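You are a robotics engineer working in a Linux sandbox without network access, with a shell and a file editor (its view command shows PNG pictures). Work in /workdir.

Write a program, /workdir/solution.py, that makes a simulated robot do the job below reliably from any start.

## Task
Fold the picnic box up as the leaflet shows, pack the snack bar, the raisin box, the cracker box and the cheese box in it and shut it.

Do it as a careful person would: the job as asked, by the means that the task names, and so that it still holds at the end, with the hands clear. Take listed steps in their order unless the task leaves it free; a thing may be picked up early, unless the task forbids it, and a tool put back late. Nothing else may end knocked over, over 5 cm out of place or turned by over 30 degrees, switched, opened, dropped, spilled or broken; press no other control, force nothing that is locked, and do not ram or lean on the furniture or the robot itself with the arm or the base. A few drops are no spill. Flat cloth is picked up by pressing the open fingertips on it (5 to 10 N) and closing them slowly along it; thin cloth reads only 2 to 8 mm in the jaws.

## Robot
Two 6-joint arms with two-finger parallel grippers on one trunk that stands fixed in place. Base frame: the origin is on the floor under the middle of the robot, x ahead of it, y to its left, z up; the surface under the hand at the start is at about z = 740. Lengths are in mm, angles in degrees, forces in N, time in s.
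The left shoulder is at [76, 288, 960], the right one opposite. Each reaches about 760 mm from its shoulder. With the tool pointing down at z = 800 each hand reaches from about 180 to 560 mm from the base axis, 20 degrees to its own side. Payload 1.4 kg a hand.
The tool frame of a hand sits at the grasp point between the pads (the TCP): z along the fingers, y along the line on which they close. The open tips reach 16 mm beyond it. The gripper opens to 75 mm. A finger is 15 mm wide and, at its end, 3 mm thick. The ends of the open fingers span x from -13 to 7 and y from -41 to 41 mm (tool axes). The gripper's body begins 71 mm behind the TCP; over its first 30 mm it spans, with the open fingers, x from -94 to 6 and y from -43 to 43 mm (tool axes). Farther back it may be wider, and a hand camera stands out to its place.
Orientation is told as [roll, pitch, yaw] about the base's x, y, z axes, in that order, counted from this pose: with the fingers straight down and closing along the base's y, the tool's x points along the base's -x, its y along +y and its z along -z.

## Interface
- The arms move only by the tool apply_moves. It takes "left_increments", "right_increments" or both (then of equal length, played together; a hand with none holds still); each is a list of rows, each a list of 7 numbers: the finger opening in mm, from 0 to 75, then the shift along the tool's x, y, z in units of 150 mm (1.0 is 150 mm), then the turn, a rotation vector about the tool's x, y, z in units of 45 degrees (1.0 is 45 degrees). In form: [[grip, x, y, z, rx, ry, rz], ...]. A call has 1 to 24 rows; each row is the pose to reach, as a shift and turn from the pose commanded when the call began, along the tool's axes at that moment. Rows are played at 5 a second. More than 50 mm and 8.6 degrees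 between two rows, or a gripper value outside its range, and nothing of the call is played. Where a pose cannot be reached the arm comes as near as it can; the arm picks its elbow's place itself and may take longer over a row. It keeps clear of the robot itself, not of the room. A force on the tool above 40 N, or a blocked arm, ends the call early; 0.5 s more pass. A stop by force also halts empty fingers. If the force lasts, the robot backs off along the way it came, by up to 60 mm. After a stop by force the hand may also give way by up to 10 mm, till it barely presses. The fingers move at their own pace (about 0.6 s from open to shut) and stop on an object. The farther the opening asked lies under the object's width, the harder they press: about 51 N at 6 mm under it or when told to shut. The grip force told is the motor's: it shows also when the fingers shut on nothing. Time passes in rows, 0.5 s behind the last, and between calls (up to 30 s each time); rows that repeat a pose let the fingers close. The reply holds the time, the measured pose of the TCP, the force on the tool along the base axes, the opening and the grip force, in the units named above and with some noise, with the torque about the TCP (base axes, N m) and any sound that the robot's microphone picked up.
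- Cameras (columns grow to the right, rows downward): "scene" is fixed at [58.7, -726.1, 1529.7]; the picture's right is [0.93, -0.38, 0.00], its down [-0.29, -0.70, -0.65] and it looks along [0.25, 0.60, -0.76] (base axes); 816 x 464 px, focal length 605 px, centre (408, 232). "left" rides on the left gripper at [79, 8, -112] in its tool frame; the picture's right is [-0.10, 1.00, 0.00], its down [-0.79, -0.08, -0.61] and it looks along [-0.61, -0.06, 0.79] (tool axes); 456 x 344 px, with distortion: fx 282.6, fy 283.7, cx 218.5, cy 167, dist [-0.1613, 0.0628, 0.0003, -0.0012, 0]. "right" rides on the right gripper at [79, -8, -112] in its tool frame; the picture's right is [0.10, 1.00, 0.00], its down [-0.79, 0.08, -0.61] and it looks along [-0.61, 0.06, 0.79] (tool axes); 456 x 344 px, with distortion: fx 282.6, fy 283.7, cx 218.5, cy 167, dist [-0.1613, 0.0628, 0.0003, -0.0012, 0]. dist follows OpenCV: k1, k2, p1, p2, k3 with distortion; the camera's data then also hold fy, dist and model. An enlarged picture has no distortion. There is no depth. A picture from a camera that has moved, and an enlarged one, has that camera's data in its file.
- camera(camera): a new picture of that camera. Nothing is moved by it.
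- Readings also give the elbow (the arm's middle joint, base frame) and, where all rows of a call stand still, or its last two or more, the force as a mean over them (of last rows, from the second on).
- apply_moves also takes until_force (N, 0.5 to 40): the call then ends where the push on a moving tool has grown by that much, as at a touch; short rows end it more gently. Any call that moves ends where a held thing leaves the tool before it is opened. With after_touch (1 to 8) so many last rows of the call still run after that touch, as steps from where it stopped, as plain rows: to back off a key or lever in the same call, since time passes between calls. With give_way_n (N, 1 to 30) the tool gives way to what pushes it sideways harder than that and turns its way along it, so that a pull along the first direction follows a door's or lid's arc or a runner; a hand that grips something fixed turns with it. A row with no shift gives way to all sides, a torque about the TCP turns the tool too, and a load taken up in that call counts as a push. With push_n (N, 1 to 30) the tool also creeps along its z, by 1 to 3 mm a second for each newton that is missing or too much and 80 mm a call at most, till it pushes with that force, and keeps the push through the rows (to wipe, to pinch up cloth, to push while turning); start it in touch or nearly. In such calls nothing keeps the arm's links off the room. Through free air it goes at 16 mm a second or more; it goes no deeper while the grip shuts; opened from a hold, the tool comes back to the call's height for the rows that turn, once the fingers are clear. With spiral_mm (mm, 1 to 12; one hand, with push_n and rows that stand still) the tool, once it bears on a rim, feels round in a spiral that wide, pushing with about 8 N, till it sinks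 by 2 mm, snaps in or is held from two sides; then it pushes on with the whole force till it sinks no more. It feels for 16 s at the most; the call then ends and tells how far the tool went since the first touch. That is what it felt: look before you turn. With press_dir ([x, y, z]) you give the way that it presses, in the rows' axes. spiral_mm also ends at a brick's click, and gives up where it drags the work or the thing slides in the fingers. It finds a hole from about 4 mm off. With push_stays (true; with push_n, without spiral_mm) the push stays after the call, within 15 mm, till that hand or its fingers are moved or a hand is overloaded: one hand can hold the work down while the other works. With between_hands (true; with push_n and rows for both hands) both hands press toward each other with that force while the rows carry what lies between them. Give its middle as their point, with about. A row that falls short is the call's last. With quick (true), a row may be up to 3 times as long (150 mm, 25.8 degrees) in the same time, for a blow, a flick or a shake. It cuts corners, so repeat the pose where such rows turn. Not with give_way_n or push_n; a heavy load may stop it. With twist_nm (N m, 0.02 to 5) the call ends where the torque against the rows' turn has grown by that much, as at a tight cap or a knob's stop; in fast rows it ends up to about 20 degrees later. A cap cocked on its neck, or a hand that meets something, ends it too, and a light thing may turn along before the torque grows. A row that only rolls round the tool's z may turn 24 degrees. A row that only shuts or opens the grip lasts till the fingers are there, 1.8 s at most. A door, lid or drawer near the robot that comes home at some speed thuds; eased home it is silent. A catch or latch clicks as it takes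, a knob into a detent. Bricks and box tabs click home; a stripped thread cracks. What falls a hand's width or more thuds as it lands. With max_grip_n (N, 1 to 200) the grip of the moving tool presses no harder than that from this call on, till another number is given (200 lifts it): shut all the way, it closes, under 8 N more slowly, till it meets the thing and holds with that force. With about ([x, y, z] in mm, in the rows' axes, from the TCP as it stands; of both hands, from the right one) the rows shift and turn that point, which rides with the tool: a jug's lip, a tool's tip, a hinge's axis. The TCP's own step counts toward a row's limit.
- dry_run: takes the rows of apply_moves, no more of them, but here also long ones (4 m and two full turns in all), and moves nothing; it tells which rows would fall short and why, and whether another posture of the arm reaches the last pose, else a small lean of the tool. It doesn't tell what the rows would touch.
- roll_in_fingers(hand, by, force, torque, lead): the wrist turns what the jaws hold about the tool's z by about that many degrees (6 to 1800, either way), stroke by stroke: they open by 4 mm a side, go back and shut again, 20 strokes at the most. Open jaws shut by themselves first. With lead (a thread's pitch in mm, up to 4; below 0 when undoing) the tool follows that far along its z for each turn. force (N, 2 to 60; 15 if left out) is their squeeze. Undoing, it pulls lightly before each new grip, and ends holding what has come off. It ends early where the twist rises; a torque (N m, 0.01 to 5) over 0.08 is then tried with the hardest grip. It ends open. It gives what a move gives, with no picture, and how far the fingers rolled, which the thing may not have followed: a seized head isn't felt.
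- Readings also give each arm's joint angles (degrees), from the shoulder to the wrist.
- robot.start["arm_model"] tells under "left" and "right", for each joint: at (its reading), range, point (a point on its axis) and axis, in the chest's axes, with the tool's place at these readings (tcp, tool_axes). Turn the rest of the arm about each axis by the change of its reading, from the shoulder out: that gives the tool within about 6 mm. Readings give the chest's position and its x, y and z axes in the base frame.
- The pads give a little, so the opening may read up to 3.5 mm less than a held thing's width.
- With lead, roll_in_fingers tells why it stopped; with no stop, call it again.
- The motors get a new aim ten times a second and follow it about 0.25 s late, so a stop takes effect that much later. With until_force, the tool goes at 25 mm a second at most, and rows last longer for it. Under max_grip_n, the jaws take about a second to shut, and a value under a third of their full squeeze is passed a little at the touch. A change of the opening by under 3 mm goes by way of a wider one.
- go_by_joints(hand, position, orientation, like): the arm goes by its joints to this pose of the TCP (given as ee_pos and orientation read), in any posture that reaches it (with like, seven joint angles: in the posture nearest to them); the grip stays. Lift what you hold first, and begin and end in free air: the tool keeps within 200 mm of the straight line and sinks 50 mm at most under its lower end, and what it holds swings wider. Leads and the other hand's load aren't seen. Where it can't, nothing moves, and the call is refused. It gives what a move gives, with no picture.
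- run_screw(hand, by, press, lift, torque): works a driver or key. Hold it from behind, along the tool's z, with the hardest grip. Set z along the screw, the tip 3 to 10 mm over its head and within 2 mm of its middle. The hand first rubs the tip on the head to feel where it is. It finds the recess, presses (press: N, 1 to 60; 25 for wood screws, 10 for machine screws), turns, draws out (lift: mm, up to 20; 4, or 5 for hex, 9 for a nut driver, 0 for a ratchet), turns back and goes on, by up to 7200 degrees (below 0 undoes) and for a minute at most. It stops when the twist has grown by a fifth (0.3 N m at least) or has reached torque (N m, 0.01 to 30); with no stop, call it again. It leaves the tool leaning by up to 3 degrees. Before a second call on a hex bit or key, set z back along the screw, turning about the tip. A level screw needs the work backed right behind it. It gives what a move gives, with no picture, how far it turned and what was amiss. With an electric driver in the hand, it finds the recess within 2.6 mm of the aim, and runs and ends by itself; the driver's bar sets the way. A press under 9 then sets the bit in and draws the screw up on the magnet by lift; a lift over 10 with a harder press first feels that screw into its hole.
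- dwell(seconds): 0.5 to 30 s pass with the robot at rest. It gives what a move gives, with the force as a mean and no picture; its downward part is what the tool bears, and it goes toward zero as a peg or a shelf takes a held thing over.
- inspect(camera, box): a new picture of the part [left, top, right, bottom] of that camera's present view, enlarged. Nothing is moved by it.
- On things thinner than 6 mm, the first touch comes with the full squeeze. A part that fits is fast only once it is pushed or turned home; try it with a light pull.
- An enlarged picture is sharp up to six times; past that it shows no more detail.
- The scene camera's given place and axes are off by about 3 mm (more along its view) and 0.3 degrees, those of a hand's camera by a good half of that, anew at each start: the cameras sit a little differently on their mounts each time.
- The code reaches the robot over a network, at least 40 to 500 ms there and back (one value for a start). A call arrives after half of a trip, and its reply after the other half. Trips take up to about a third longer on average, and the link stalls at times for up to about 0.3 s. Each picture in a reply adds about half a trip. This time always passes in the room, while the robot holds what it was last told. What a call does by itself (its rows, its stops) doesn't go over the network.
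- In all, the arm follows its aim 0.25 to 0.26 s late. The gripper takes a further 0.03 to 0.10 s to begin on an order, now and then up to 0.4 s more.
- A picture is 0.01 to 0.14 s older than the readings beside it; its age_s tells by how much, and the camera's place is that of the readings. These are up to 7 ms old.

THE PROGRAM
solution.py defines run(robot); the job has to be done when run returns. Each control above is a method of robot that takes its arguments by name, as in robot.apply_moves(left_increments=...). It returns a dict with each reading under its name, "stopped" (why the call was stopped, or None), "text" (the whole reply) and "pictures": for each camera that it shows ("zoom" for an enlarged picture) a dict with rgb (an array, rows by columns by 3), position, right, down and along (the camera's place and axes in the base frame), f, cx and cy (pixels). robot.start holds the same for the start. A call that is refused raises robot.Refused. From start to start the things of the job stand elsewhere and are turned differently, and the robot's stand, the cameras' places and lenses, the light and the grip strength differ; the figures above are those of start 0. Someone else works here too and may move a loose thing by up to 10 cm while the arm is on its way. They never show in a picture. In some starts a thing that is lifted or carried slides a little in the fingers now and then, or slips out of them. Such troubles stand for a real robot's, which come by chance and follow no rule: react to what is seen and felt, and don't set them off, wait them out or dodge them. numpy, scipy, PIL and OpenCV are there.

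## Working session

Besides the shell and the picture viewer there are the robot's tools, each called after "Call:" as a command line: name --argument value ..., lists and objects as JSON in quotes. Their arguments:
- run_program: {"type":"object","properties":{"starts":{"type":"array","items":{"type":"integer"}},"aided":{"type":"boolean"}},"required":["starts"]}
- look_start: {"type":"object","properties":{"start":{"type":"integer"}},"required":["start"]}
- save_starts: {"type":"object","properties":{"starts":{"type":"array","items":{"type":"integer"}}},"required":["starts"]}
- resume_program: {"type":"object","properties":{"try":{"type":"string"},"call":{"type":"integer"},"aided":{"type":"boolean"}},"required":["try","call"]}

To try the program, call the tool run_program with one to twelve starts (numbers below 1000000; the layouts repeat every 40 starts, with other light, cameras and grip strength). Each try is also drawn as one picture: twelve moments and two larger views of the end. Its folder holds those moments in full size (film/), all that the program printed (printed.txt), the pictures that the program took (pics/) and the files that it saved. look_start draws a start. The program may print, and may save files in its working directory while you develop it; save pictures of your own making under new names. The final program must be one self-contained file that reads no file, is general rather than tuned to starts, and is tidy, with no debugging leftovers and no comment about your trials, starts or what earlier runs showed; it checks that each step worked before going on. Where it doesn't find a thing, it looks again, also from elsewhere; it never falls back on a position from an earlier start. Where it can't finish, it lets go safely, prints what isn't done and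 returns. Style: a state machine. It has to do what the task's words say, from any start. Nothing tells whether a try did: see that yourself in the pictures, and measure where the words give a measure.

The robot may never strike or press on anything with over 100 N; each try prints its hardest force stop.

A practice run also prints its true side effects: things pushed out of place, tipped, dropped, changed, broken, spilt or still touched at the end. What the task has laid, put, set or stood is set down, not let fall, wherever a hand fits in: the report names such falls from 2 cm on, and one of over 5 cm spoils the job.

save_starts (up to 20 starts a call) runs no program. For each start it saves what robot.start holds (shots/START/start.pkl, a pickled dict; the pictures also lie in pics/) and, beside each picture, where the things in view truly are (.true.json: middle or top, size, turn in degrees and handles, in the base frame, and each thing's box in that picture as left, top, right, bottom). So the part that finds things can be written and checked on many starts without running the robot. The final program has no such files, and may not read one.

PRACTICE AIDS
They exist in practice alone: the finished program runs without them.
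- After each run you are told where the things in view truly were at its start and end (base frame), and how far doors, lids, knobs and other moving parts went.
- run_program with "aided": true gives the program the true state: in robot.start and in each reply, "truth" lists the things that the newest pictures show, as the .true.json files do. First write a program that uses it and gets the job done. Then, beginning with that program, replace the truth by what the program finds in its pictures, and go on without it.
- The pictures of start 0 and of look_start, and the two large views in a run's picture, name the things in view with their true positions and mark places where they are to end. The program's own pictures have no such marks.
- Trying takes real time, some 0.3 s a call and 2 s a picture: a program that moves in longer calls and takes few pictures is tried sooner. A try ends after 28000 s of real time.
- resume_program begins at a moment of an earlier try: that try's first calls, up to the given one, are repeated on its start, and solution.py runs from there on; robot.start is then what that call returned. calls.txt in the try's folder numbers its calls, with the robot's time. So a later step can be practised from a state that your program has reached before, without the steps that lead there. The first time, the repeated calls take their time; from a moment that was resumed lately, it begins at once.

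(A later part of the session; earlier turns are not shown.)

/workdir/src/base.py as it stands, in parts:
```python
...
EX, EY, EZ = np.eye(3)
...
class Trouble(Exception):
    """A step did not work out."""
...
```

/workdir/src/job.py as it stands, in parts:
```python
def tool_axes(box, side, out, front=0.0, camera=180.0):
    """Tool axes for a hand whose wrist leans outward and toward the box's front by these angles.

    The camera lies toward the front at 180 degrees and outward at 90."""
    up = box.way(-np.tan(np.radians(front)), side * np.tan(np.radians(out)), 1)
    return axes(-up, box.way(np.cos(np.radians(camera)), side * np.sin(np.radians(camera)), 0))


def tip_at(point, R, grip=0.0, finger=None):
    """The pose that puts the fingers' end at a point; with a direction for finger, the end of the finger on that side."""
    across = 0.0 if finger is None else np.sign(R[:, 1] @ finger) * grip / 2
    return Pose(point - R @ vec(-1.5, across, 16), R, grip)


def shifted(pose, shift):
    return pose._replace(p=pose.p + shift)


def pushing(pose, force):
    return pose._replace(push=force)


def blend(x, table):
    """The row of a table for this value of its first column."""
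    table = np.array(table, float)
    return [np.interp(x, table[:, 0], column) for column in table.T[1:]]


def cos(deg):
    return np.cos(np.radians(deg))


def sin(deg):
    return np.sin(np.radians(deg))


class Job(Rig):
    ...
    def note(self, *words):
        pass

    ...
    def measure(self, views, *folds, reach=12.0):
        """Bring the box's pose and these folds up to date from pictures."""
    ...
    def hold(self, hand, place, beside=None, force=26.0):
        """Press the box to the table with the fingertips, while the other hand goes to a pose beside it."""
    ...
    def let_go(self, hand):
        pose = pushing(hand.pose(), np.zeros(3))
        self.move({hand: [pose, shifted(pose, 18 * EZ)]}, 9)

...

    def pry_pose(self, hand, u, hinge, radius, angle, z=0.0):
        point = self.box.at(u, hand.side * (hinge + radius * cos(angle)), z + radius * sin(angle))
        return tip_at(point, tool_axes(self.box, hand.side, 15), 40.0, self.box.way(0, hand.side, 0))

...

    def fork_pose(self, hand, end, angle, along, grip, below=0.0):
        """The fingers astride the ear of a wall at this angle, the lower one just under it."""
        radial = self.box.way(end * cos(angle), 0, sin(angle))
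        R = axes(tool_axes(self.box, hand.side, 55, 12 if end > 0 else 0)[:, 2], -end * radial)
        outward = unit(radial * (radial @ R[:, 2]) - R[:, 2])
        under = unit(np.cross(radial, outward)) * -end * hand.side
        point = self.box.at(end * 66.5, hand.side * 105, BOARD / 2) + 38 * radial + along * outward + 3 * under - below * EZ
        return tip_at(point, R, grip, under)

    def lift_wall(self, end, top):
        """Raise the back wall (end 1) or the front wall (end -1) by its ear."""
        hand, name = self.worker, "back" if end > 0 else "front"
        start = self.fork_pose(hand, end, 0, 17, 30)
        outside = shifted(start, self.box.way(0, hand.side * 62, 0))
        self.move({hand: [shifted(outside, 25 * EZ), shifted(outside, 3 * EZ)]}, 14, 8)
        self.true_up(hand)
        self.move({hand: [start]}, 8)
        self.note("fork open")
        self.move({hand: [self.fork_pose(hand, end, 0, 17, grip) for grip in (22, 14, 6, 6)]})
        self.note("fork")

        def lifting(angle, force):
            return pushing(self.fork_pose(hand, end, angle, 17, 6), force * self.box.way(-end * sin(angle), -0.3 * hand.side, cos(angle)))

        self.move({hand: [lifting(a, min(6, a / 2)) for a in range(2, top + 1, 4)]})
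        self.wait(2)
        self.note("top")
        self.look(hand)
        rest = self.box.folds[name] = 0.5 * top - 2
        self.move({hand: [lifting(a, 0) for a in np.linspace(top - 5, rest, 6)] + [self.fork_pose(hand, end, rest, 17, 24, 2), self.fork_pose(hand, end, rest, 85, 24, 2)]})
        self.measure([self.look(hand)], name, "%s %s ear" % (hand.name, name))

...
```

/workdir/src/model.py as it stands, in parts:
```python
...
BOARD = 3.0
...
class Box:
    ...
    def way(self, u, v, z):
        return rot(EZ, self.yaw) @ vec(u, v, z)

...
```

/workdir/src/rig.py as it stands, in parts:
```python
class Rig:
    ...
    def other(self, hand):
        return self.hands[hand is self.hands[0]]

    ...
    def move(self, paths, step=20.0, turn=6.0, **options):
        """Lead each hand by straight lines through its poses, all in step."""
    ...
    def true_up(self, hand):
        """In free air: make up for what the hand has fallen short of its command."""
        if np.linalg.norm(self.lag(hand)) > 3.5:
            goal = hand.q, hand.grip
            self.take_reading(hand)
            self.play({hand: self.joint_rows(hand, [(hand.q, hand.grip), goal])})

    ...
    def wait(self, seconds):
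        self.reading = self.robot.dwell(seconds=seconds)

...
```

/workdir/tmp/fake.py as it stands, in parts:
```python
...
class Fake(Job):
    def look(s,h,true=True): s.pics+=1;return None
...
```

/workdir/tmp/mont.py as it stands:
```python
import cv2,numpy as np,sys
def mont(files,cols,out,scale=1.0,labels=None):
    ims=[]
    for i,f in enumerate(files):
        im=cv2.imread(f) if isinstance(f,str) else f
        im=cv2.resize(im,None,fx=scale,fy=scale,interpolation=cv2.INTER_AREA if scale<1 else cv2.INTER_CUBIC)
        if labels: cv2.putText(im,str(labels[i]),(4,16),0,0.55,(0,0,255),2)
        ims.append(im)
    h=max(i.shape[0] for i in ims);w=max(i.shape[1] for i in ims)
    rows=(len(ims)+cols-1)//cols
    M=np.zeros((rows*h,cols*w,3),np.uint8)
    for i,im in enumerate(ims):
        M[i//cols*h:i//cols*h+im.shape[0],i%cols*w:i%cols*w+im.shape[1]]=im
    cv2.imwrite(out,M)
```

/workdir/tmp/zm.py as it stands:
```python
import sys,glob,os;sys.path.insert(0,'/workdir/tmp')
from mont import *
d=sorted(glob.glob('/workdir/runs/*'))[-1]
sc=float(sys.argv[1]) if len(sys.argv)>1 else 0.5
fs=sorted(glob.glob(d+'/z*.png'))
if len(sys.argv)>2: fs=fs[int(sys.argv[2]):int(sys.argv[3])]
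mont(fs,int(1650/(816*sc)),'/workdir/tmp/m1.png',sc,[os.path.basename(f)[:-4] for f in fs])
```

Call:
resume_program --try "026_start36" --call 27 --aided true

```text
start 36: the program ran to its end; ended at 192 s after 82 calls; force stops 1, the hardest at 40 N; side effects: none; picture: runs/031_start36/film.png
truly, at the start (base frame, mm): picnic box middle [418.0, 38.0, 741.0], turned -93.0 degrees; snack bar middle [623.0, 368.0, 750.0], turned 67.0 degrees; picnic box inside top [422.0, 38.0, 743.0], turned -93.0 degrees; raisin box middle [390.0, 379.0, 768.0], turned -180.0 degrees; cracker box middle [508.0, -349.0, 768.0], turned -51.0 degrees; cheese box middle [389.0, -328.0, 765.0], turned 152.0 degrees; picnic box left outer wall middle [425.0, 178.0, 741.0], turned to 0.0 degrees (shut 90.0, open 0.0); picnic box left wall top middle [427.0, 212.0, 741.0], turned to 0.0 degrees (shut 90.0, open 0.0); picnic box left front ear middle [328.0, 177.0, 741.0], turned to -0.0 degrees (shut 90.0, open 0.0); picnic box left inner wall middle [429.0, 247.0, 741.0], turned to 0.0 degrees (shut 90.0, open 0.0); picnic box left back ear middle [522.0, 168.0, 741.0], turned to 0.0 degrees (shut 90.0, open 0.0); picnic box front wall middle [321.0, 43.0, 741.0], turned to 0.0 degrees (shut 90.0, open 0.0); picnic box right front ear middle [315.0, -92.0, 741.0], turned to -0.0 degrees (shut 90.0, open 0.0); picnic box back wall middle [516.0, 33.0, 741.0], turned to -0.0 degrees (shut 90.0, open 0.0); picnic box right outer wall middle [411.0, -102.0, 741.0], turned to 0.0 degrees (shut 90.0, open 0.0); picnic box right wall top middle [409.0, -137.0, 741.0], turned to 0.0 degrees (shut 90.0, open 0.0)
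truly, at the end (base frame, mm): picnic box middle [437.0, 3.0, 741.0], turned -89.0 degrees; snack bar middle [623.0, 368.0, 750.0], turned 67.0 degrees; picnic box inside top [441.0, 3.0, 743.0], turned -89.0 degrees; raisin box middle [390.0, 379.0, 768.0], turned -180.0 degrees; cracker box middle [508.0, -349.0, 768.0], turned -51.0 degrees; cheese box middle [389.0, -328.0, 765.0], turned 152.0 degrees; picnic box back wall middle [535.0, 5.0, 748.0], turned to 11.1 degrees (shut 90.0, open 0.0); picnic box left front ear middle [343.0, 132.0, 763.0], turned to 26.4 degrees (shut 90.0, open 0.0); picnic box right outer wall middle [441.0, -137.0, 742.0], turned to 0.0 degrees (shut 90.0, open 0.0); picnic box left inner wall middle [432.0, 212.0, 742.0], turned to -0.1 degrees (shut 90.0, open 0.0); picnic box left wall top middle [433.0, 178.0, 742.0], turned to -0.2 degrees (shut 90.0, open 0.0); picnic box right back ear middle [537.0, -129.0, 747.0], turned to -0.0 degrees (shut 90.0, open 0.0); picnic box front wall middle [341.0, 0.0, 751.0], turned to 17.1 degrees (shut 90.0, open 0.0); picnic box right wall top middle [442.0, -172.0, 742.0], turned to -0.0 degrees (shut 90.0, open 0.0); picnic box left outer wall middle [434.0, 143.0, 742.0], turned to 0.1 degrees (shut 90.0, open 0.0); picnic box right front ear middle [345.0, -134.0, 750.0], turned to 0.2 degrees (shut 90.0, open 0.0)
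truly, parts that move: picnic box left outer wall turns from 90 (shut) to 0 (open) degrees: 0 at the start, 0 to 2 on the way, 0.1 at the end; picnic box left wall top turns from 90 (shut) to 0 (open) degrees: 0 at the start, -0.2 to 0 on the way, -0.2 at the end; picnic box left front ear turns from 90 (shut) to 0 (open) degrees: -0 at the start, -0 to 72.1 on the way, 26.4 at the end; picnic box left inner wall turns from 90 (shut) to 0 (open) degrees: 0 at the start, -0.1 to 0 on the way, -0.1 at the end; picnic box left back ear turns from 90 (shut) to 0 (open) degrees: 0 at the start, 0 to 107 on the way, 62 at the end; picnic box front wall turns from 90 (shut) to 0 (open) degrees: 0 at the start, 0 to 50.6 on the way, 17.1 at the end; picnic box right front ear turns from 90 (shut) to 0 (open) degrees: -0 at the start, -0 to 0.2 on the way, 0.2 at the end; picnic box back wall turns from 90 (shut) to 0 (open) degrees: -0 at the start, -0 to 33.3 on the way, 11.1 at the end
ld [-2.5, -1.3, 28.1] [-3.4, -3.7, -0.4] tip [115, 184, 25] d [1, 0, 0] a 0 F [-2, 0, 1] H 28 | 417 38 -2 LBE64
63 hold [-4.1, -0.5, 27.5] [-1.9, -2.4, 1.0] tip [115, 184, 25] d [1, 0, 0] a 0 F [-4, 0, 0] H 27 | 417 38 -2 LBE64
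65 behind tip [119, 96, 4] d [4, 6, -6] a 2 F [1, 4, -1] H 27 | 419 35 -4 LBE64 ba11
67 raised tip [68, 105, 21] d [36, 15, -16] a 10 F [8, 4, 0] H 27 | 414 40 -1 tilt 9 LBE81 fr9 ba15
69 measure 89 est 417.8 25.7 -4.7 {'ba': 9} sd [1.1, 0.8, 0.3, 0.3] | 420 33 -5 LBE64
== raise_front 70 t 113.7
72 hold [-1.2, -1.5, 26.3] [-1.8, -1.9, 0.7] tip [-92, 161, 32] d [0, 0, -3] a 0 F [1, 0, -1] H 26 | 420 33 -5 ba10
73 hold [-2.5, -1.8, 25.5] [-1.5, -2.0, 0.8] tip [-92, 161, 32] d [0, 0, -3] a 0 F [1, -1, 0] H 25 | 420 33 -5 ba10
74 measure 64 est 418.5 27.1 -4.5 {} sd [0.9, 0.5, 0.3] | 420 33 -5 ba10
76 pry in tip [-92, 144, 5] d [0, -4, 3] a 1 F [-1, 8, 4] H 24 | 420 33 -5 ba10
78 pry top tip [-91, 119, 44] d [1, -16, 1] a 3 F [1, 1, -1] H 24 | 420 33 -5 LFE5 ba10
81 measure 69 est 417.9 26.8 -4.6 {'LFE': 5} sd [1.0, 0.6, 0.3, 0.8] | 420 33 -5 LFE5 ba10
83 pry in tip [-91, 143, 5] d [1, -5, 3] a 1 F [3, 7, 3] H 26 | 420 33 -5 LFE5 ba10
85 pry top tip [-91, 125, 44] d [1, -10, 1] a 2 F [0, 1, -1] H 25 | 420 33 -4 LFE47 ba10
88 measure 64 est 418.4 27.1 -4.5 {'LFE': 23} sd [1.0, 0.6, 0.3, 0.7] | 420 33 -4 LFE22 ba10
90 fork open tip [-105, 113, 20] d [0, 1, -1] a 0 F [1, 1, -1] H 25 | 420 33 -4 LFE30 ba10
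91 fork tip [-105, 120, 9] d [0, 1, -2] a 0 F [-1, 0, 1] H 25 | 420 33 -4 LFE31 fr2 ba10
93 top tip [-79, 124, 36] d [3, 3, -1] a 1 F [-1, 3, -4] H 24 | 420 33 -5 LFE25 fr51 ba10
   ! 95 stopped in row 3 (left hand): the held thing left the tool; the commanded pose is now the 
96 measure 34 est 419.9 25.7 -4.6 {'LFE': 23, 'fr': 46} sd [1.5, 1.5, 0.5, 1.7, 12.0] | 421 33 -5 LFE23 fr46 ba10
== crease_front 97 t 161.6
100 hold [-2.8, -3.1, 25.6] [-1.3, 0.3, 1.9] tip [-82, 126, 31] d [3, 0, -1] a 0 F [0, 1, 0] H 25 | 423 32 -5 LFE23 ba11
101 hold [0.0, -2.6, 24.9] [-2.1, -0.2, 1.4] tip [-82, 126, 31] d [3, 0, -1] a 0 F [-1, 0, 0] H 24 | 423 32 -5 LFE23 ba11
   ! 103 stopped in row 8 (right hand): the force on the tool passed its limit at 40 N (the reading
103 behind tip [-125, 135, 2] d [0, 0, 0] a 0 F [-1, 0, 2] H 9 | 430 13 0 LFE17 ba11
106 raised tip [-20, 90, 40] d [13, 0, 4] a 3 F [-1, -1, 0] H 10 | 438 1 2 LFE35 ba11 LBE62
108 measure 64 est 435.4 -3.8 1.7 {'fr': 17} sd [1.3, 0.8, 0.3, 0.6] | 438 1 2 LFE26 ba11 fr17
== done 109 t 191.9
```

```bash
cd /workdir && head -24 runs/031_start36/printed.txt | cut -c1-170; python3 tmp/zm.py 0.88 2 6
```

```text
== raise_back 27 t 25.5
29 hold [-1.2, -1.4, 26.0] [-0.8, -2.4, 1.4] tip [93, 161, 37] d [1, 0, 2] a 0 F [-1, 0, 0] H 26 | 418 38 -3 
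30 hold [0.4, -0.9, 24.5] [-1.0, -3.4, 1.0] tip [93, 161, 37] d [1, 0, 2] a 0 F [-2, 0, 1] H 24 | 418 38 -3 
31 measure 82 est 417.0 32.1 -2.9 {} sd [0.9, 0.7, 0.3] | 418 38 -3 
33 pry in tip [92, 142, 6] d [0, -6, 3] a 0 F [4, 7, 2] H 24 | 418 38 -3 
35 pry top tip [91, 116, 43] d [-1, -19, 0] a 4 F [0, 0, 0] H 24 | 418 38 -3 LBE3
38 measure 84 est 417.0 32.6 -3.1 {'LBE': 3} sd [0.9, 0.7, 0.3, 0.6] | 418 38 -3 LBE3
40 pry in tip [91, 142, 6] d [-1, -6, 3] a 1 F [2, 7, 3] H 25 | 418 38 -3 LBE3
42 pry top tip [91, 122, 41] d [-1, -14, -2] a 2 F [-1, 1, 0] H 24 | 418 38 -3 LBE48
45 measure 77 est 416.8 32.2 -3.1 {'LBE': 23} sd [1.0, 0.7, 0.3, 0.5] | 418 38 -3 LBE23
47 fork open tip [104, 113, 20] d [-1, 1, -1] a 0 F [8, 0, -3] H 24 | 418 38 -3 LBE30
48 fork tip [105, 120, 10] d [1, 1, -1] a 0 F [-4, 0, 0] H 25 | 418 38 -3 LBE32
50 top tip [81, 122, 34] d [-3, 2, -2] a 3 F [6, 3, -3] H 24 | 419 37 -3 LBE40 ba33
53 measure 75 est 416.8 31.8 -3.3 {'LBE': 18, 'ba': 12} sd [1.1, 0.7, 0.3, 0.3, 12.0] | 419 37 -3 LBE23 ba13
== push_back 53 t 74.7
55 behind tip [117, 98, 5] d [2, 8, -5] a 1 F [9, 6, -4] H 25 | 419 37 -3 LBE55 ba12
57 raised tip [56, 93, 43] d [-13, 3, -7] a 3 F [2, 0, -1] H 25 | 417 38 -2 LBE107 ba15
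59 measure 42 est 409.2 34.7 -4.1 {'ba': 7} sd [1.1, 1.0, 0.3, 0.3] | 417 38 -3 LBE64 ba9
== crease_back 60 t 89.5
62 hold [-2.5, -1.3, 28.1] [-3.4, -3.7, -0.4] tip [115, 184, 25] d [1, 0, 0] a 0 F [-2, 0, 1] H 28 | 417 38 -2 LBE64
63 hold [-4.1, -0.5, 27.5] [-1.9, -2.4, 1.0] tip [115, 184, 25] d [1, 0, 0] a 0 F [-4, 0, 0] H 27 | 417 38 -2 LBE64
65 behind tip [119, 96, 4] d [4, 6, -6] a 2 F [1, 4, -1] H 27 | 419 35 -4 LBE64 ba11
67 raised tip [68, 105, 21] d [36, 15, -16] a 10 F [8, 4, 0] H 27 | 414 40 -1 tilt 9 LBE81 fr9 ba15
69 measure 89 est 417.8 25.7 -4.7 {'ba': 9} sd [1.1, 0.8, 0.3, 0.3] | 420 33 -5 LBE64
```

View /workdir/tmp/m1.png

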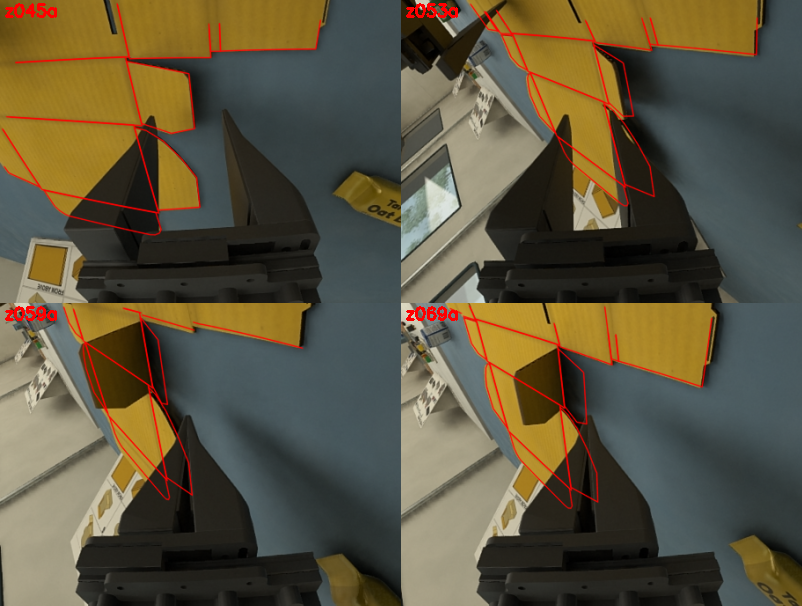

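```bash
cd /workdir
python3 - <<'E'
s=open('src/job.py').read()
a=s.index("    def pry_pose");b=s.index("    def fork_pose")
s=s[:a]+'''    def edge_pose(self, hand, flap, lift, gap=0.0, z=0.0, push=0.0, down=0.0):
        """One finger pad beside the side edge of a flap whose edge is lifted by so much."""
        slope = 0.0
        if flap == "wing":
            u, v, front = 66.5 + np.sqrt(130 ** 2 - lift ** 2), 151, 18
        else:
            u, hinge, length, front = (-92, 105, 62.2, 0) if flap == "front ear" else (0, 108.2, 130.8, 0)
            v, slope = hinge + np.sqrt(length ** 2 - lift ** 2), lift / length
        pose = tip_at(self.box.at(u, hand.side * (v + gap), lift + z + front / 10), tool_axes(self.box, hand.side, 15, front), 40.0, self.box.way(0, hand.side, 0))
        return pushing(pose, self.box.way(0, -hand.side * push, -slope * push - down))

    def pry(self, hand, flap, force, top):
        """Lift the edge of a flat flap by the friction of one finger pad, far enough for it to stay off the table."""
        def at(*args):
            return self.edge_pose(hand, flap, *args)

        self.move({hand: [at(0, 7, 6)]}, 10)
        self.true_up(hand)
        self.move({hand: [at(0, 6, 2), at(0, 5, -3), at(0, 0, -2.5, force, 1), at(0, 0, -2.5, force, 1)]}, 5)
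        self.note("pry in")
        self.move({hand: [at(0, 0, -1.5, force, 0.5)] + [at(z, 0, 0, force, -min(z / 6, 2)) for z in np.r_[0:10:1.3, 12:top + 1:2.4]]})
        self.wait(1.0)
        self.note("pry top")
        self.move({hand: [at(top), at(top, 18), at(35, 22)]}, 9)

    def pry_up(self, hand, flap, place, crease, force, top, least):
        self.hold(self.other(hand), place, self.edge_pose(hand, flap, 0, 18, 35))
        self.measure([self.look(hand)])
        for _ in range(4):
            self.pry(hand, flap, force, top)
            self.box.folds[crease] = 1.5 * least
            self.measure([self.look(hand)], crease)
            if self.box.folds[crease] > least:
                return
        raise Trouble("the %s does not come off the table" % flap)

'''+s[b:]
a=s.index("        rest = self.box.folds[name] = 0.5 * top - 2")
s=s[:a]+'''        rest = self.box.folds[name] = 0.5 * top - 4
        self.move({hand: [self.fork_pose(hand, end, a, 17, 20, 1) for a in np.linspace(top, rest, 7)] + [self.fork_pose(hand, end, rest, 85, 24, 2)]})

    def wall_pose(self, hand, end, angle, force=0.0, aside=0.0):
        """The shut fingers behind the back wall (end 1) or the front wall (end -1), with that wall at this angle."""
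        if end > 0:
            radius, behind, v, *lean = blend(angle, ((5, 125, 7, 92, 52, 25, 165), (45, 110, 7, 84, 50, 15, 170), (95, 52, 7, 84, 44, 5, 178), (140, 50, 4, 84, 34, 0, 180)))
        else:
            radius, behind, v, *lean = blend(angle, ((10, 58, 7, 75, 20, 28, 90), (25, 52, 12, 75, 20, 28, 90), (70, 48, 5, 75, 20, 26, 90), (100, 50, 3, 80, 20, 15, 100), (140, 50, 2, 85, 22, 5, 120)))
        normal = self.box.way(-end * sin(angle), 0, cos(angle))
        point = self.box.at(end * (66.5 + radius * cos(angle)), hand.side * (v + aside), BOARD / 2 + radius * sin(angle)) - behind * normal
        return pushing(tip_at(point, tool_axes(self.box, hand.side, *lean)), force * 50 / radius * normal)

    def push_wall(self, end, first, top):
        hand, name = self.worker, "back" if end > 0 else "front"
        self.note("behind")
        for part in np.array_split(np.linspace(first + 4, top, int(top - first) // 5), 3):
            self.move({hand: [self.wall_pose(hand, end, a, min(6, (a - first) / 3)) for a in part]})
            self.note("at", part[-1])
        self.wait(6)
        self.note("raised")
        rest = self.box.folds[name] = 0.58 * min(top, 141)
        self.move({hand: [self.wall_pose(hand, end, a) for a in np.linspace(top - 10, rest - 18, 6)] + [self.wall_pose(hand, end, rest - 18, 0, 100)]})
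        self.measure([self.look(hand)], name)

    def raise_back(self):
        self.pry_up(self.worker, "wing", (30, 25, 50, 18, 0), "back", 8, 55, 6)
        self.let_go(self.other(self.worker))
        return "crease_back"

    def crease_back(self):
        hand = self.worker
        self.hold(self.other(hand), (-42, 25, 24, 15, 15), shifted(self.wall_pose(hand, 1, 6, 0, 85), 20 * EZ))
        self.move({hand: [self.wall_pose(hand, 1, 6, 0, 75), self.wall_pose(hand, 1, 6, 0, 45), self.wall_pose(hand, 1, 14, 0, 10), self.wall_pose(hand, 1, 22)]}, 8)
        self.push_wall(1, 22, 143)
        self.let_go(self.other(hand))
        return "raise_front"

    def raise_front(self):
        self.pry_up(self.worker, "front ear", (-15, 25, 60, 22, 0), self.worker.name + " front ear", 9, 38, 11)
        self.lift_wall(-1, 58)
        self.let_go(self.other(self.worker))
        return "crease_front"

    def crease_front(self):
        hand = self.worker
        first = self.wall_pose(hand, -1, 20)
        self.hold(self.other(hand), (18, 70, 24, 28, 0), shifted(first, self.box.way(-24, 0, 25)))
        self.measure([self.look(hand)], "front")
        first = self.wall_pose(hand, -1, 20)
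        self.move({hand: [shifted(first, self.box.way(-20, 0, 0)), first]}, 8)
        self.push_wall(-1, 20, 143)
        self.let_go(self.other(hand))
        return "done"
'''
open('src/job.py','w').write(s)
E
python3 tmp/fake.py "[36,18]" raise_back
```

```text
36 418 38 -3
  raise_back     t  24 cpu  1 stand/arm/table/leaf [167  92  62 500] lim [130  35  10   5  69  68] miss 0.0 
  crease_back    t  28 cpu  1 stand/arm/table/leaf [135  94  34 500] lim [121  27  10  27  34  72] miss 0.0 
  raise_front    t  36 cpu  1 stand/arm/table/leaf [ 74  89  12 500] lim [125  59  50  27  28  71] miss 0.0 
  crease_front   t  31 cpu  1 stand/arm/table/leaf [ 28  94  46 500] lim [121  69  13  33  33  44] miss 0.0 BAD
18 419 0 -8
  raise_back     t  26 cpu  3 stand/arm/table/leaf [152  84  64 500] lim [137  26   0  12  69  69] miss 15.6 BAD
  crease_back    t  29 cpu  2 stand/arm/table/leaf [133  95  33 500] lim [124  20   0  20  35  74] miss 13.6 BAD
  raise_front    t  36 cpu  1 stand/arm/table/leaf [ 96  88  12 500] lim [128  47  31   6  27  73] miss 0.0 
  crease_front   t  31 cpu  1 stand/arm/table/leaf [ 33  94  47 500] lim [120  73  18  32  33  43] miss 0.0 BAD
```

```bash
cd /workdir; ls; wc -l src/*.py
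```

```text
mk.py
pics
runs
shots
solution.py
src
start0
tmp
   80 src/base.py
   76 src/dev.py
   26 src/e1.py
    7 src/exp.py
   52 src/exp0.py
   50 src/geo.py
  132 src/hand.py
  245 src/job.py
  102 src/model.py
  171 src/rig.py
  207 src/view.py
 1148 total
```

```bash
cd /workdir; cat src/base.py src/model.py src/geo.py
```

```text
from collections import namedtuple

import cv2
import numpy as np
from scipy.spatial.transform import Rotation as Rot

DOWN = np.diag([-1.0, 1.0, -1.0])
HANDS = ("left", "right")
EX, EY, EZ = np.eye(3)
Pose = namedtuple("Pose", "p R grip push", defaults=[np.zeros(3)])


class Trouble(Exception):
    """A step did not work out."""


def vec(*a):
    return np.array(a, float)


def unit(v):
    return np.asarray(v, float) / np.linalg.norm(v)


def rot(axis, deg):
    return cv2.Rodrigues(unit(axis) * np.radians(deg))[0]


def expm(w):
    return cv2.Rodrigues(np.asarray(w, float))[0]


def logm(R):
    return cv2.Rodrigues(R)[0].ravel()


def axes(z, x):
    """Tool axes with the fingers along z and the camera's side as near to x as can be."""
    z = unit(z)
    x = unit(x - z * (z @ np.asarray(x, float)))
    return np.column_stack([x, np.cross(z, x), z])


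class Arm:
    """Kinematics of one arm, in the base frame."""

    def __init__(self, start, hand):
        m = start["arm_model"][hand]
        C, c = np.array(start["chest axes"]).T, np.array(start["chest position"])
        use = [0, 1, 3, 4, 5, 6]
        self.q0 = np.array(m["at"])[use]
        self.lo, self.hi = (np.array(m["range"])[use] + (2, -2)).T
        self.point = np.array(m["point"])[use] @ C.T + c
        self.axis = np.array([unit(a) for a in np.array(m["axis"])[use] @ C.T])
        self.tcp = C @ m["tcp"] + c
        self.tool = Rot.from_matrix(C @ np.array(m["tool_axes"]).T).as_matrix()

    def chain(self, q):
        R, t, points, dirs = np.eye(3), np.zeros(3), [], []
        for p, a, d in zip(self.point, self.axis, np.radians(q - self.q0)):
            points.append(R @ p + t)
            dirs.append(R @ a)
            R = R @ expm(a * d)
            t = points[-1] - R @ p
        return R @ self.tcp + t, R @ self.tool, np.array(points), np.array(dirs)

    def solve(self, p, R, q=None):
        """Joint angles for a pose, and by how much they miss it (mm and degrees); at a joint's end the turn gives way."""
        q = self.q0.copy() if q is None else q.copy()
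        for _ in range(40):
            p1, R1, points, dirs = self.chain(q)
            e = np.r_[p - p1, 40 * cv2.Rodrigues(R @ R1.T)[0].ravel()]
            J = np.vstack([np.cross(dirs, p1 - points).T, 40 * dirs.T])
            d = np.linalg.solve(J.T @ J + 10 * np.eye(6), J.T @ e)
            J[:, ((q <= self.lo) & (d < 0)) | ((q >= self.hi) & (d > 0))] = 0
            d = np.degrees(np.linalg.solve(J.T @ J + 10 * np.eye(6), J.T @ e))
            if np.abs(d).max() < 0.01:
                break
            q = np.clip(q + d * min(1, 20 / np.abs(d).max()), self.lo, self.hi)
        return q, np.linalg.norm(e[:3]) + np.degrees(np.linalg.norm(e[3:]) / 40)


TABLE = 740.0
BOARD = 3.0


def blank():
    """The panels of the flat blank: name -> (parent, hinge point, outward direction, outline).

    The box frame has u from the front wall to the lid and v to the left, from the middle of the floor."""
    def both_ways(half):
        return half + [(u, -v) for u, v in half[::-1]]

    ear = [(70, 105), (127.2, 105), (124.6, 142), (111.4, 167.2), (70, 167.2)]
    wing = [(132, 96.5), (253.3, 96.5), (234, 151), (187, 151), (164, 138), (145, 123), (134.6, 108)]
    panels = {
        "floor": (None, (0, 0), (1, 0), both_ways([(-66.5, 108.2), (66.5, 108.2)])),
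        "front": ("floor", (-66.5, 0), (-1, 0), both_ways([(-129, 105), (-66.5, 105)])),
        "back": ("floor", (66.5, 0), (1, 0), both_ways([(66.5, 105), (129.5, 105)])),
        "lid": ("back", (129.5, 0), (1, 0), both_ways([(129.5, 96.5), (259, 96.5)])),
        "tuck": ("lid", (259, 0), (1, 0), both_ways([(259, 92.5), (297, 92.5), (307, 88), (314, 80), (316.4, 72)])),
    }
    for side, s in (("left", 1), ("right", -1)):
        for name, parent, v0, outline in (
            ("front ear", "front", 105, [(-u, v) for u, v in ear]),
            ("back ear", "back", 105, ear),
            ("wing", "lid", 96.5, wing),
            ("outer", "floor", 108.2, [(-68, 108.2), (68, 108.2), (68, 171.3), (-68, 171.3)]),
            ("top", side + " outer", 171.3, [(-63.5, 171.3), (63.5, 171.3), (63.5, 178.2), (-63.5, 178.2)]),
            ("inner", side + " top", 178.2, [(-63.4, 178.2), (63.4, 178.2), (60.7, 239), (-60.7, 239)]),
        ):
            panels[side + " " + name] = (parent, (0, s * v0), (0, s), [(u, s * v) for u, v in outline])
    out = {}
    for name, (parent, hinge, way, outline) in panels.items():
        outline = np.array(outline, float)
        if cv2.contourArea(outline.astype(np.float32), oriented=True) < 0:
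            outline = outline[::-1]
        out[name] = (parent, vec(*hinge, BOARD / 2), vec(*way, 0), outline)
    return out


PANELS = blank()
NAMES = list(PANELS)


def within(outline, uv, margin=0.0):
    """Which of these points lie in a convex outline, grown by the margin."""
    side = np.roll(outline, -1, 0) - outline
    normal = np.c_[side[:, 1], -side[:, 0]] / np.linalg.norm(side, axis=1)[:, None]
    return (uv @ normal.T - (outline * normal).sum(1) <= margin).all(1)


def cut_edges():
    """Points along the blank's cut edges: panel number, place and outward normal."""
    rows = []
    for i, name in enumerate(NAMES):
        outline = PANELS[name][3]
        for a, b in zip(outline, np.roll(outline, -1, 0)):
            n = max(1, round(np.linalg.norm(b - a) / 6))
            along = unit(b - a)
            rows += [(i, *(a + (b - a) * (k + 0.5) / n), along[1], -along[0]) for k in range(n)]
    rows = np.array(rows)
    u, v = np.abs(rows[:, 1:3]).T
    free = ~np.any([within(p[3], rows[:, 1:3] + 6 * rows[:, 3:5]) for p in PANELS.values()], 0)
    notch = (rows[:, 1] < -128) & (v < 13)
    tabs = (v > 238) & (u > 19) & (u < 51)
    rows = list(rows[free & ~notch & ~tabs])
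    rows += [(NAMES.index("front"), -129 + 10 * np.cos(a), 10 * np.sin(a), -np.cos(a), -np.sin(a)) for a in (-1, -0.5, 0, 0.5, 1)]
    rows = np.array(rows)
    return rows[:, 0].astype(int), rows[:, 1:3], rows[:, 3:5]


EDGE_PANEL, EDGE_AT, EDGE_NORMAL = cut_edges()


class Box:
    """Where the box stands and how far each crease is folded, in degrees."""

    def __init__(self, x, y, yaw, folds=None):
        self.x, self.y, self.yaw = x, y, yaw
        self.folds = dict(folds or {})

    def copy(self):
        return Box(self.x, self.y, self.yaw, self.folds)

    def way(self, u, v, z):
        return rot(EZ, self.yaw) @ vec(u, v, z)

    def at(self, u, v, z):
        return vec(self.x, self.y, TABLE) + self.way(u, v, z)

    def local(self, p):
        return (p - vec(self.x, self.y, TABLE)) @ rot(EZ, self.yaw)

    def frames(self):
        """For each panel the turn and shift that take its flat points to the base frame."""
        out = {None: (rot(EZ, self.yaw), vec(self.x, self.y, TABLE))}
        for name, (parent, hinge, way, _) in PANELS.items():
            R, t = out[parent]
            fold = expm(vec(way[1], -way[0], 0) * np.radians(self.folds.get(name, 0.0)))
            out[name] = (R @ fold, t + R @ (hinge - fold @ hinge))
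        return np.array([out[n][0] for n in NAMES]), np.array([out[n][1] for n in NAMES])


def hand_points(hand, grip):
    """Balls (x, y, z, radius) that cover a gripper, in its tool frame."""
    out = [(-43, 0, z, 31) for z in (-110, -135, -160)]
    out += [(79, 8 if hand == "left" else -8, -112, 20), (45, 0, -115, 8), (15, 0, -118, 8), (-80, 0, -100, 18)]
    out += [(x, y, -80, 11) for x in (-84, -55, -28, -3) for y in (-35, 0, 35)]
    for s in (-1, 1):
        for x, y, z, r in ((-1, 1, 13, 3), (0, 2, 2, 4), (-13, 2, 2, 4), (-2, 5, -15, 6), (-29, 5, -15, 6), (-4, 9, -35, 9),
                           (-25, 9, -35, 9), (-45, 9, -35, 9), (-7, 14, -58, 12), (-35, 14, -58, 12), (-62, 14, -58, 12), (-88, 14, -62, 11)):
            out.append((x, s * (y + grip / 2), z, r))
    return np.array(out, float)


def arm_balls(arm, q, hand, grip):
    """Balls (x, y, z, radius) that cover a whole arm at these joint angles."""
    p, R, P, D = arm.chain(q)
    shoulder, elbow, wrist = P[1], P[2], P[3]
    along = unit(wrist - elbow)
    knee = elbow + 14 * along + 58 * np.cross(along, D[2])
    out = [np.r_[shoulder + (elbow - shoulder) * t, 36] for t in (0.2, 0.4, 0.6, 0.8)]
    out += [np.r_[elbow, 50], np.r_[knee, 45], np.r_[wrist, 44]]
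    out += [np.r_[knee + (wrist - knee) * t, 35] for t in (0.2, 0.4, 0.6, 0.8)]
    centre = p + R @ vec(-43, 0, -167)
    out += [np.r_[P[4] + unit(P[4] - centre) * d, 35] for d in (0, 25)] + [np.r_[(wrist + P[4]) / 2, 36]]
    h = hand_points(hand, grip)
    return np.vstack([out, np.column_stack([h[:, :3] @ R.T + p, h[:, 3]])])


def gap(a, b):
    return (np.linalg.norm(a[:, None, :3] - b[None, :, :3], axis=2) - a[:, None, 3] - b[None, :, 3]).min()


def stand_gap(balls):
    """Distance of these balls from the robot's own platform and mast."""
    d = np.maximum(np.abs(balls[:, :3] - vec(35, 0, 835)) - vec(120, 445, 27), 0)
    mast = np.hypot(balls[:, 0] + 40, balls[:, 1]) - 45
    return (np.minimum(np.linalg.norm(d, axis=1), mast) - balls[:, 3]).min()


def card_gaps(balls, box):
    """Distance of these balls from each panel."""
    out = []
    for R, t, name in zip(*box.frames(), NAMES):
        outline, c = PANELS[name][3], (balls[:, :3] - t) @ R
        side = np.roll(outline, -1, 0) - outline
        normal = np.c_[side[:, 1], -side[:, 0]] / np.linalg.norm(side, axis=1)[:, None]
        beside = np.maximum((c[:, :2] @ normal.T - (outline * normal).sum(1)).max(1), 0)
        out.append((np.hypot(beside, np.maximum(np.abs(c[:, 2] - BOARD / 2) - BOARD / 2, 0)) - balls[:, 3]).min())
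    return np.array(out)
```

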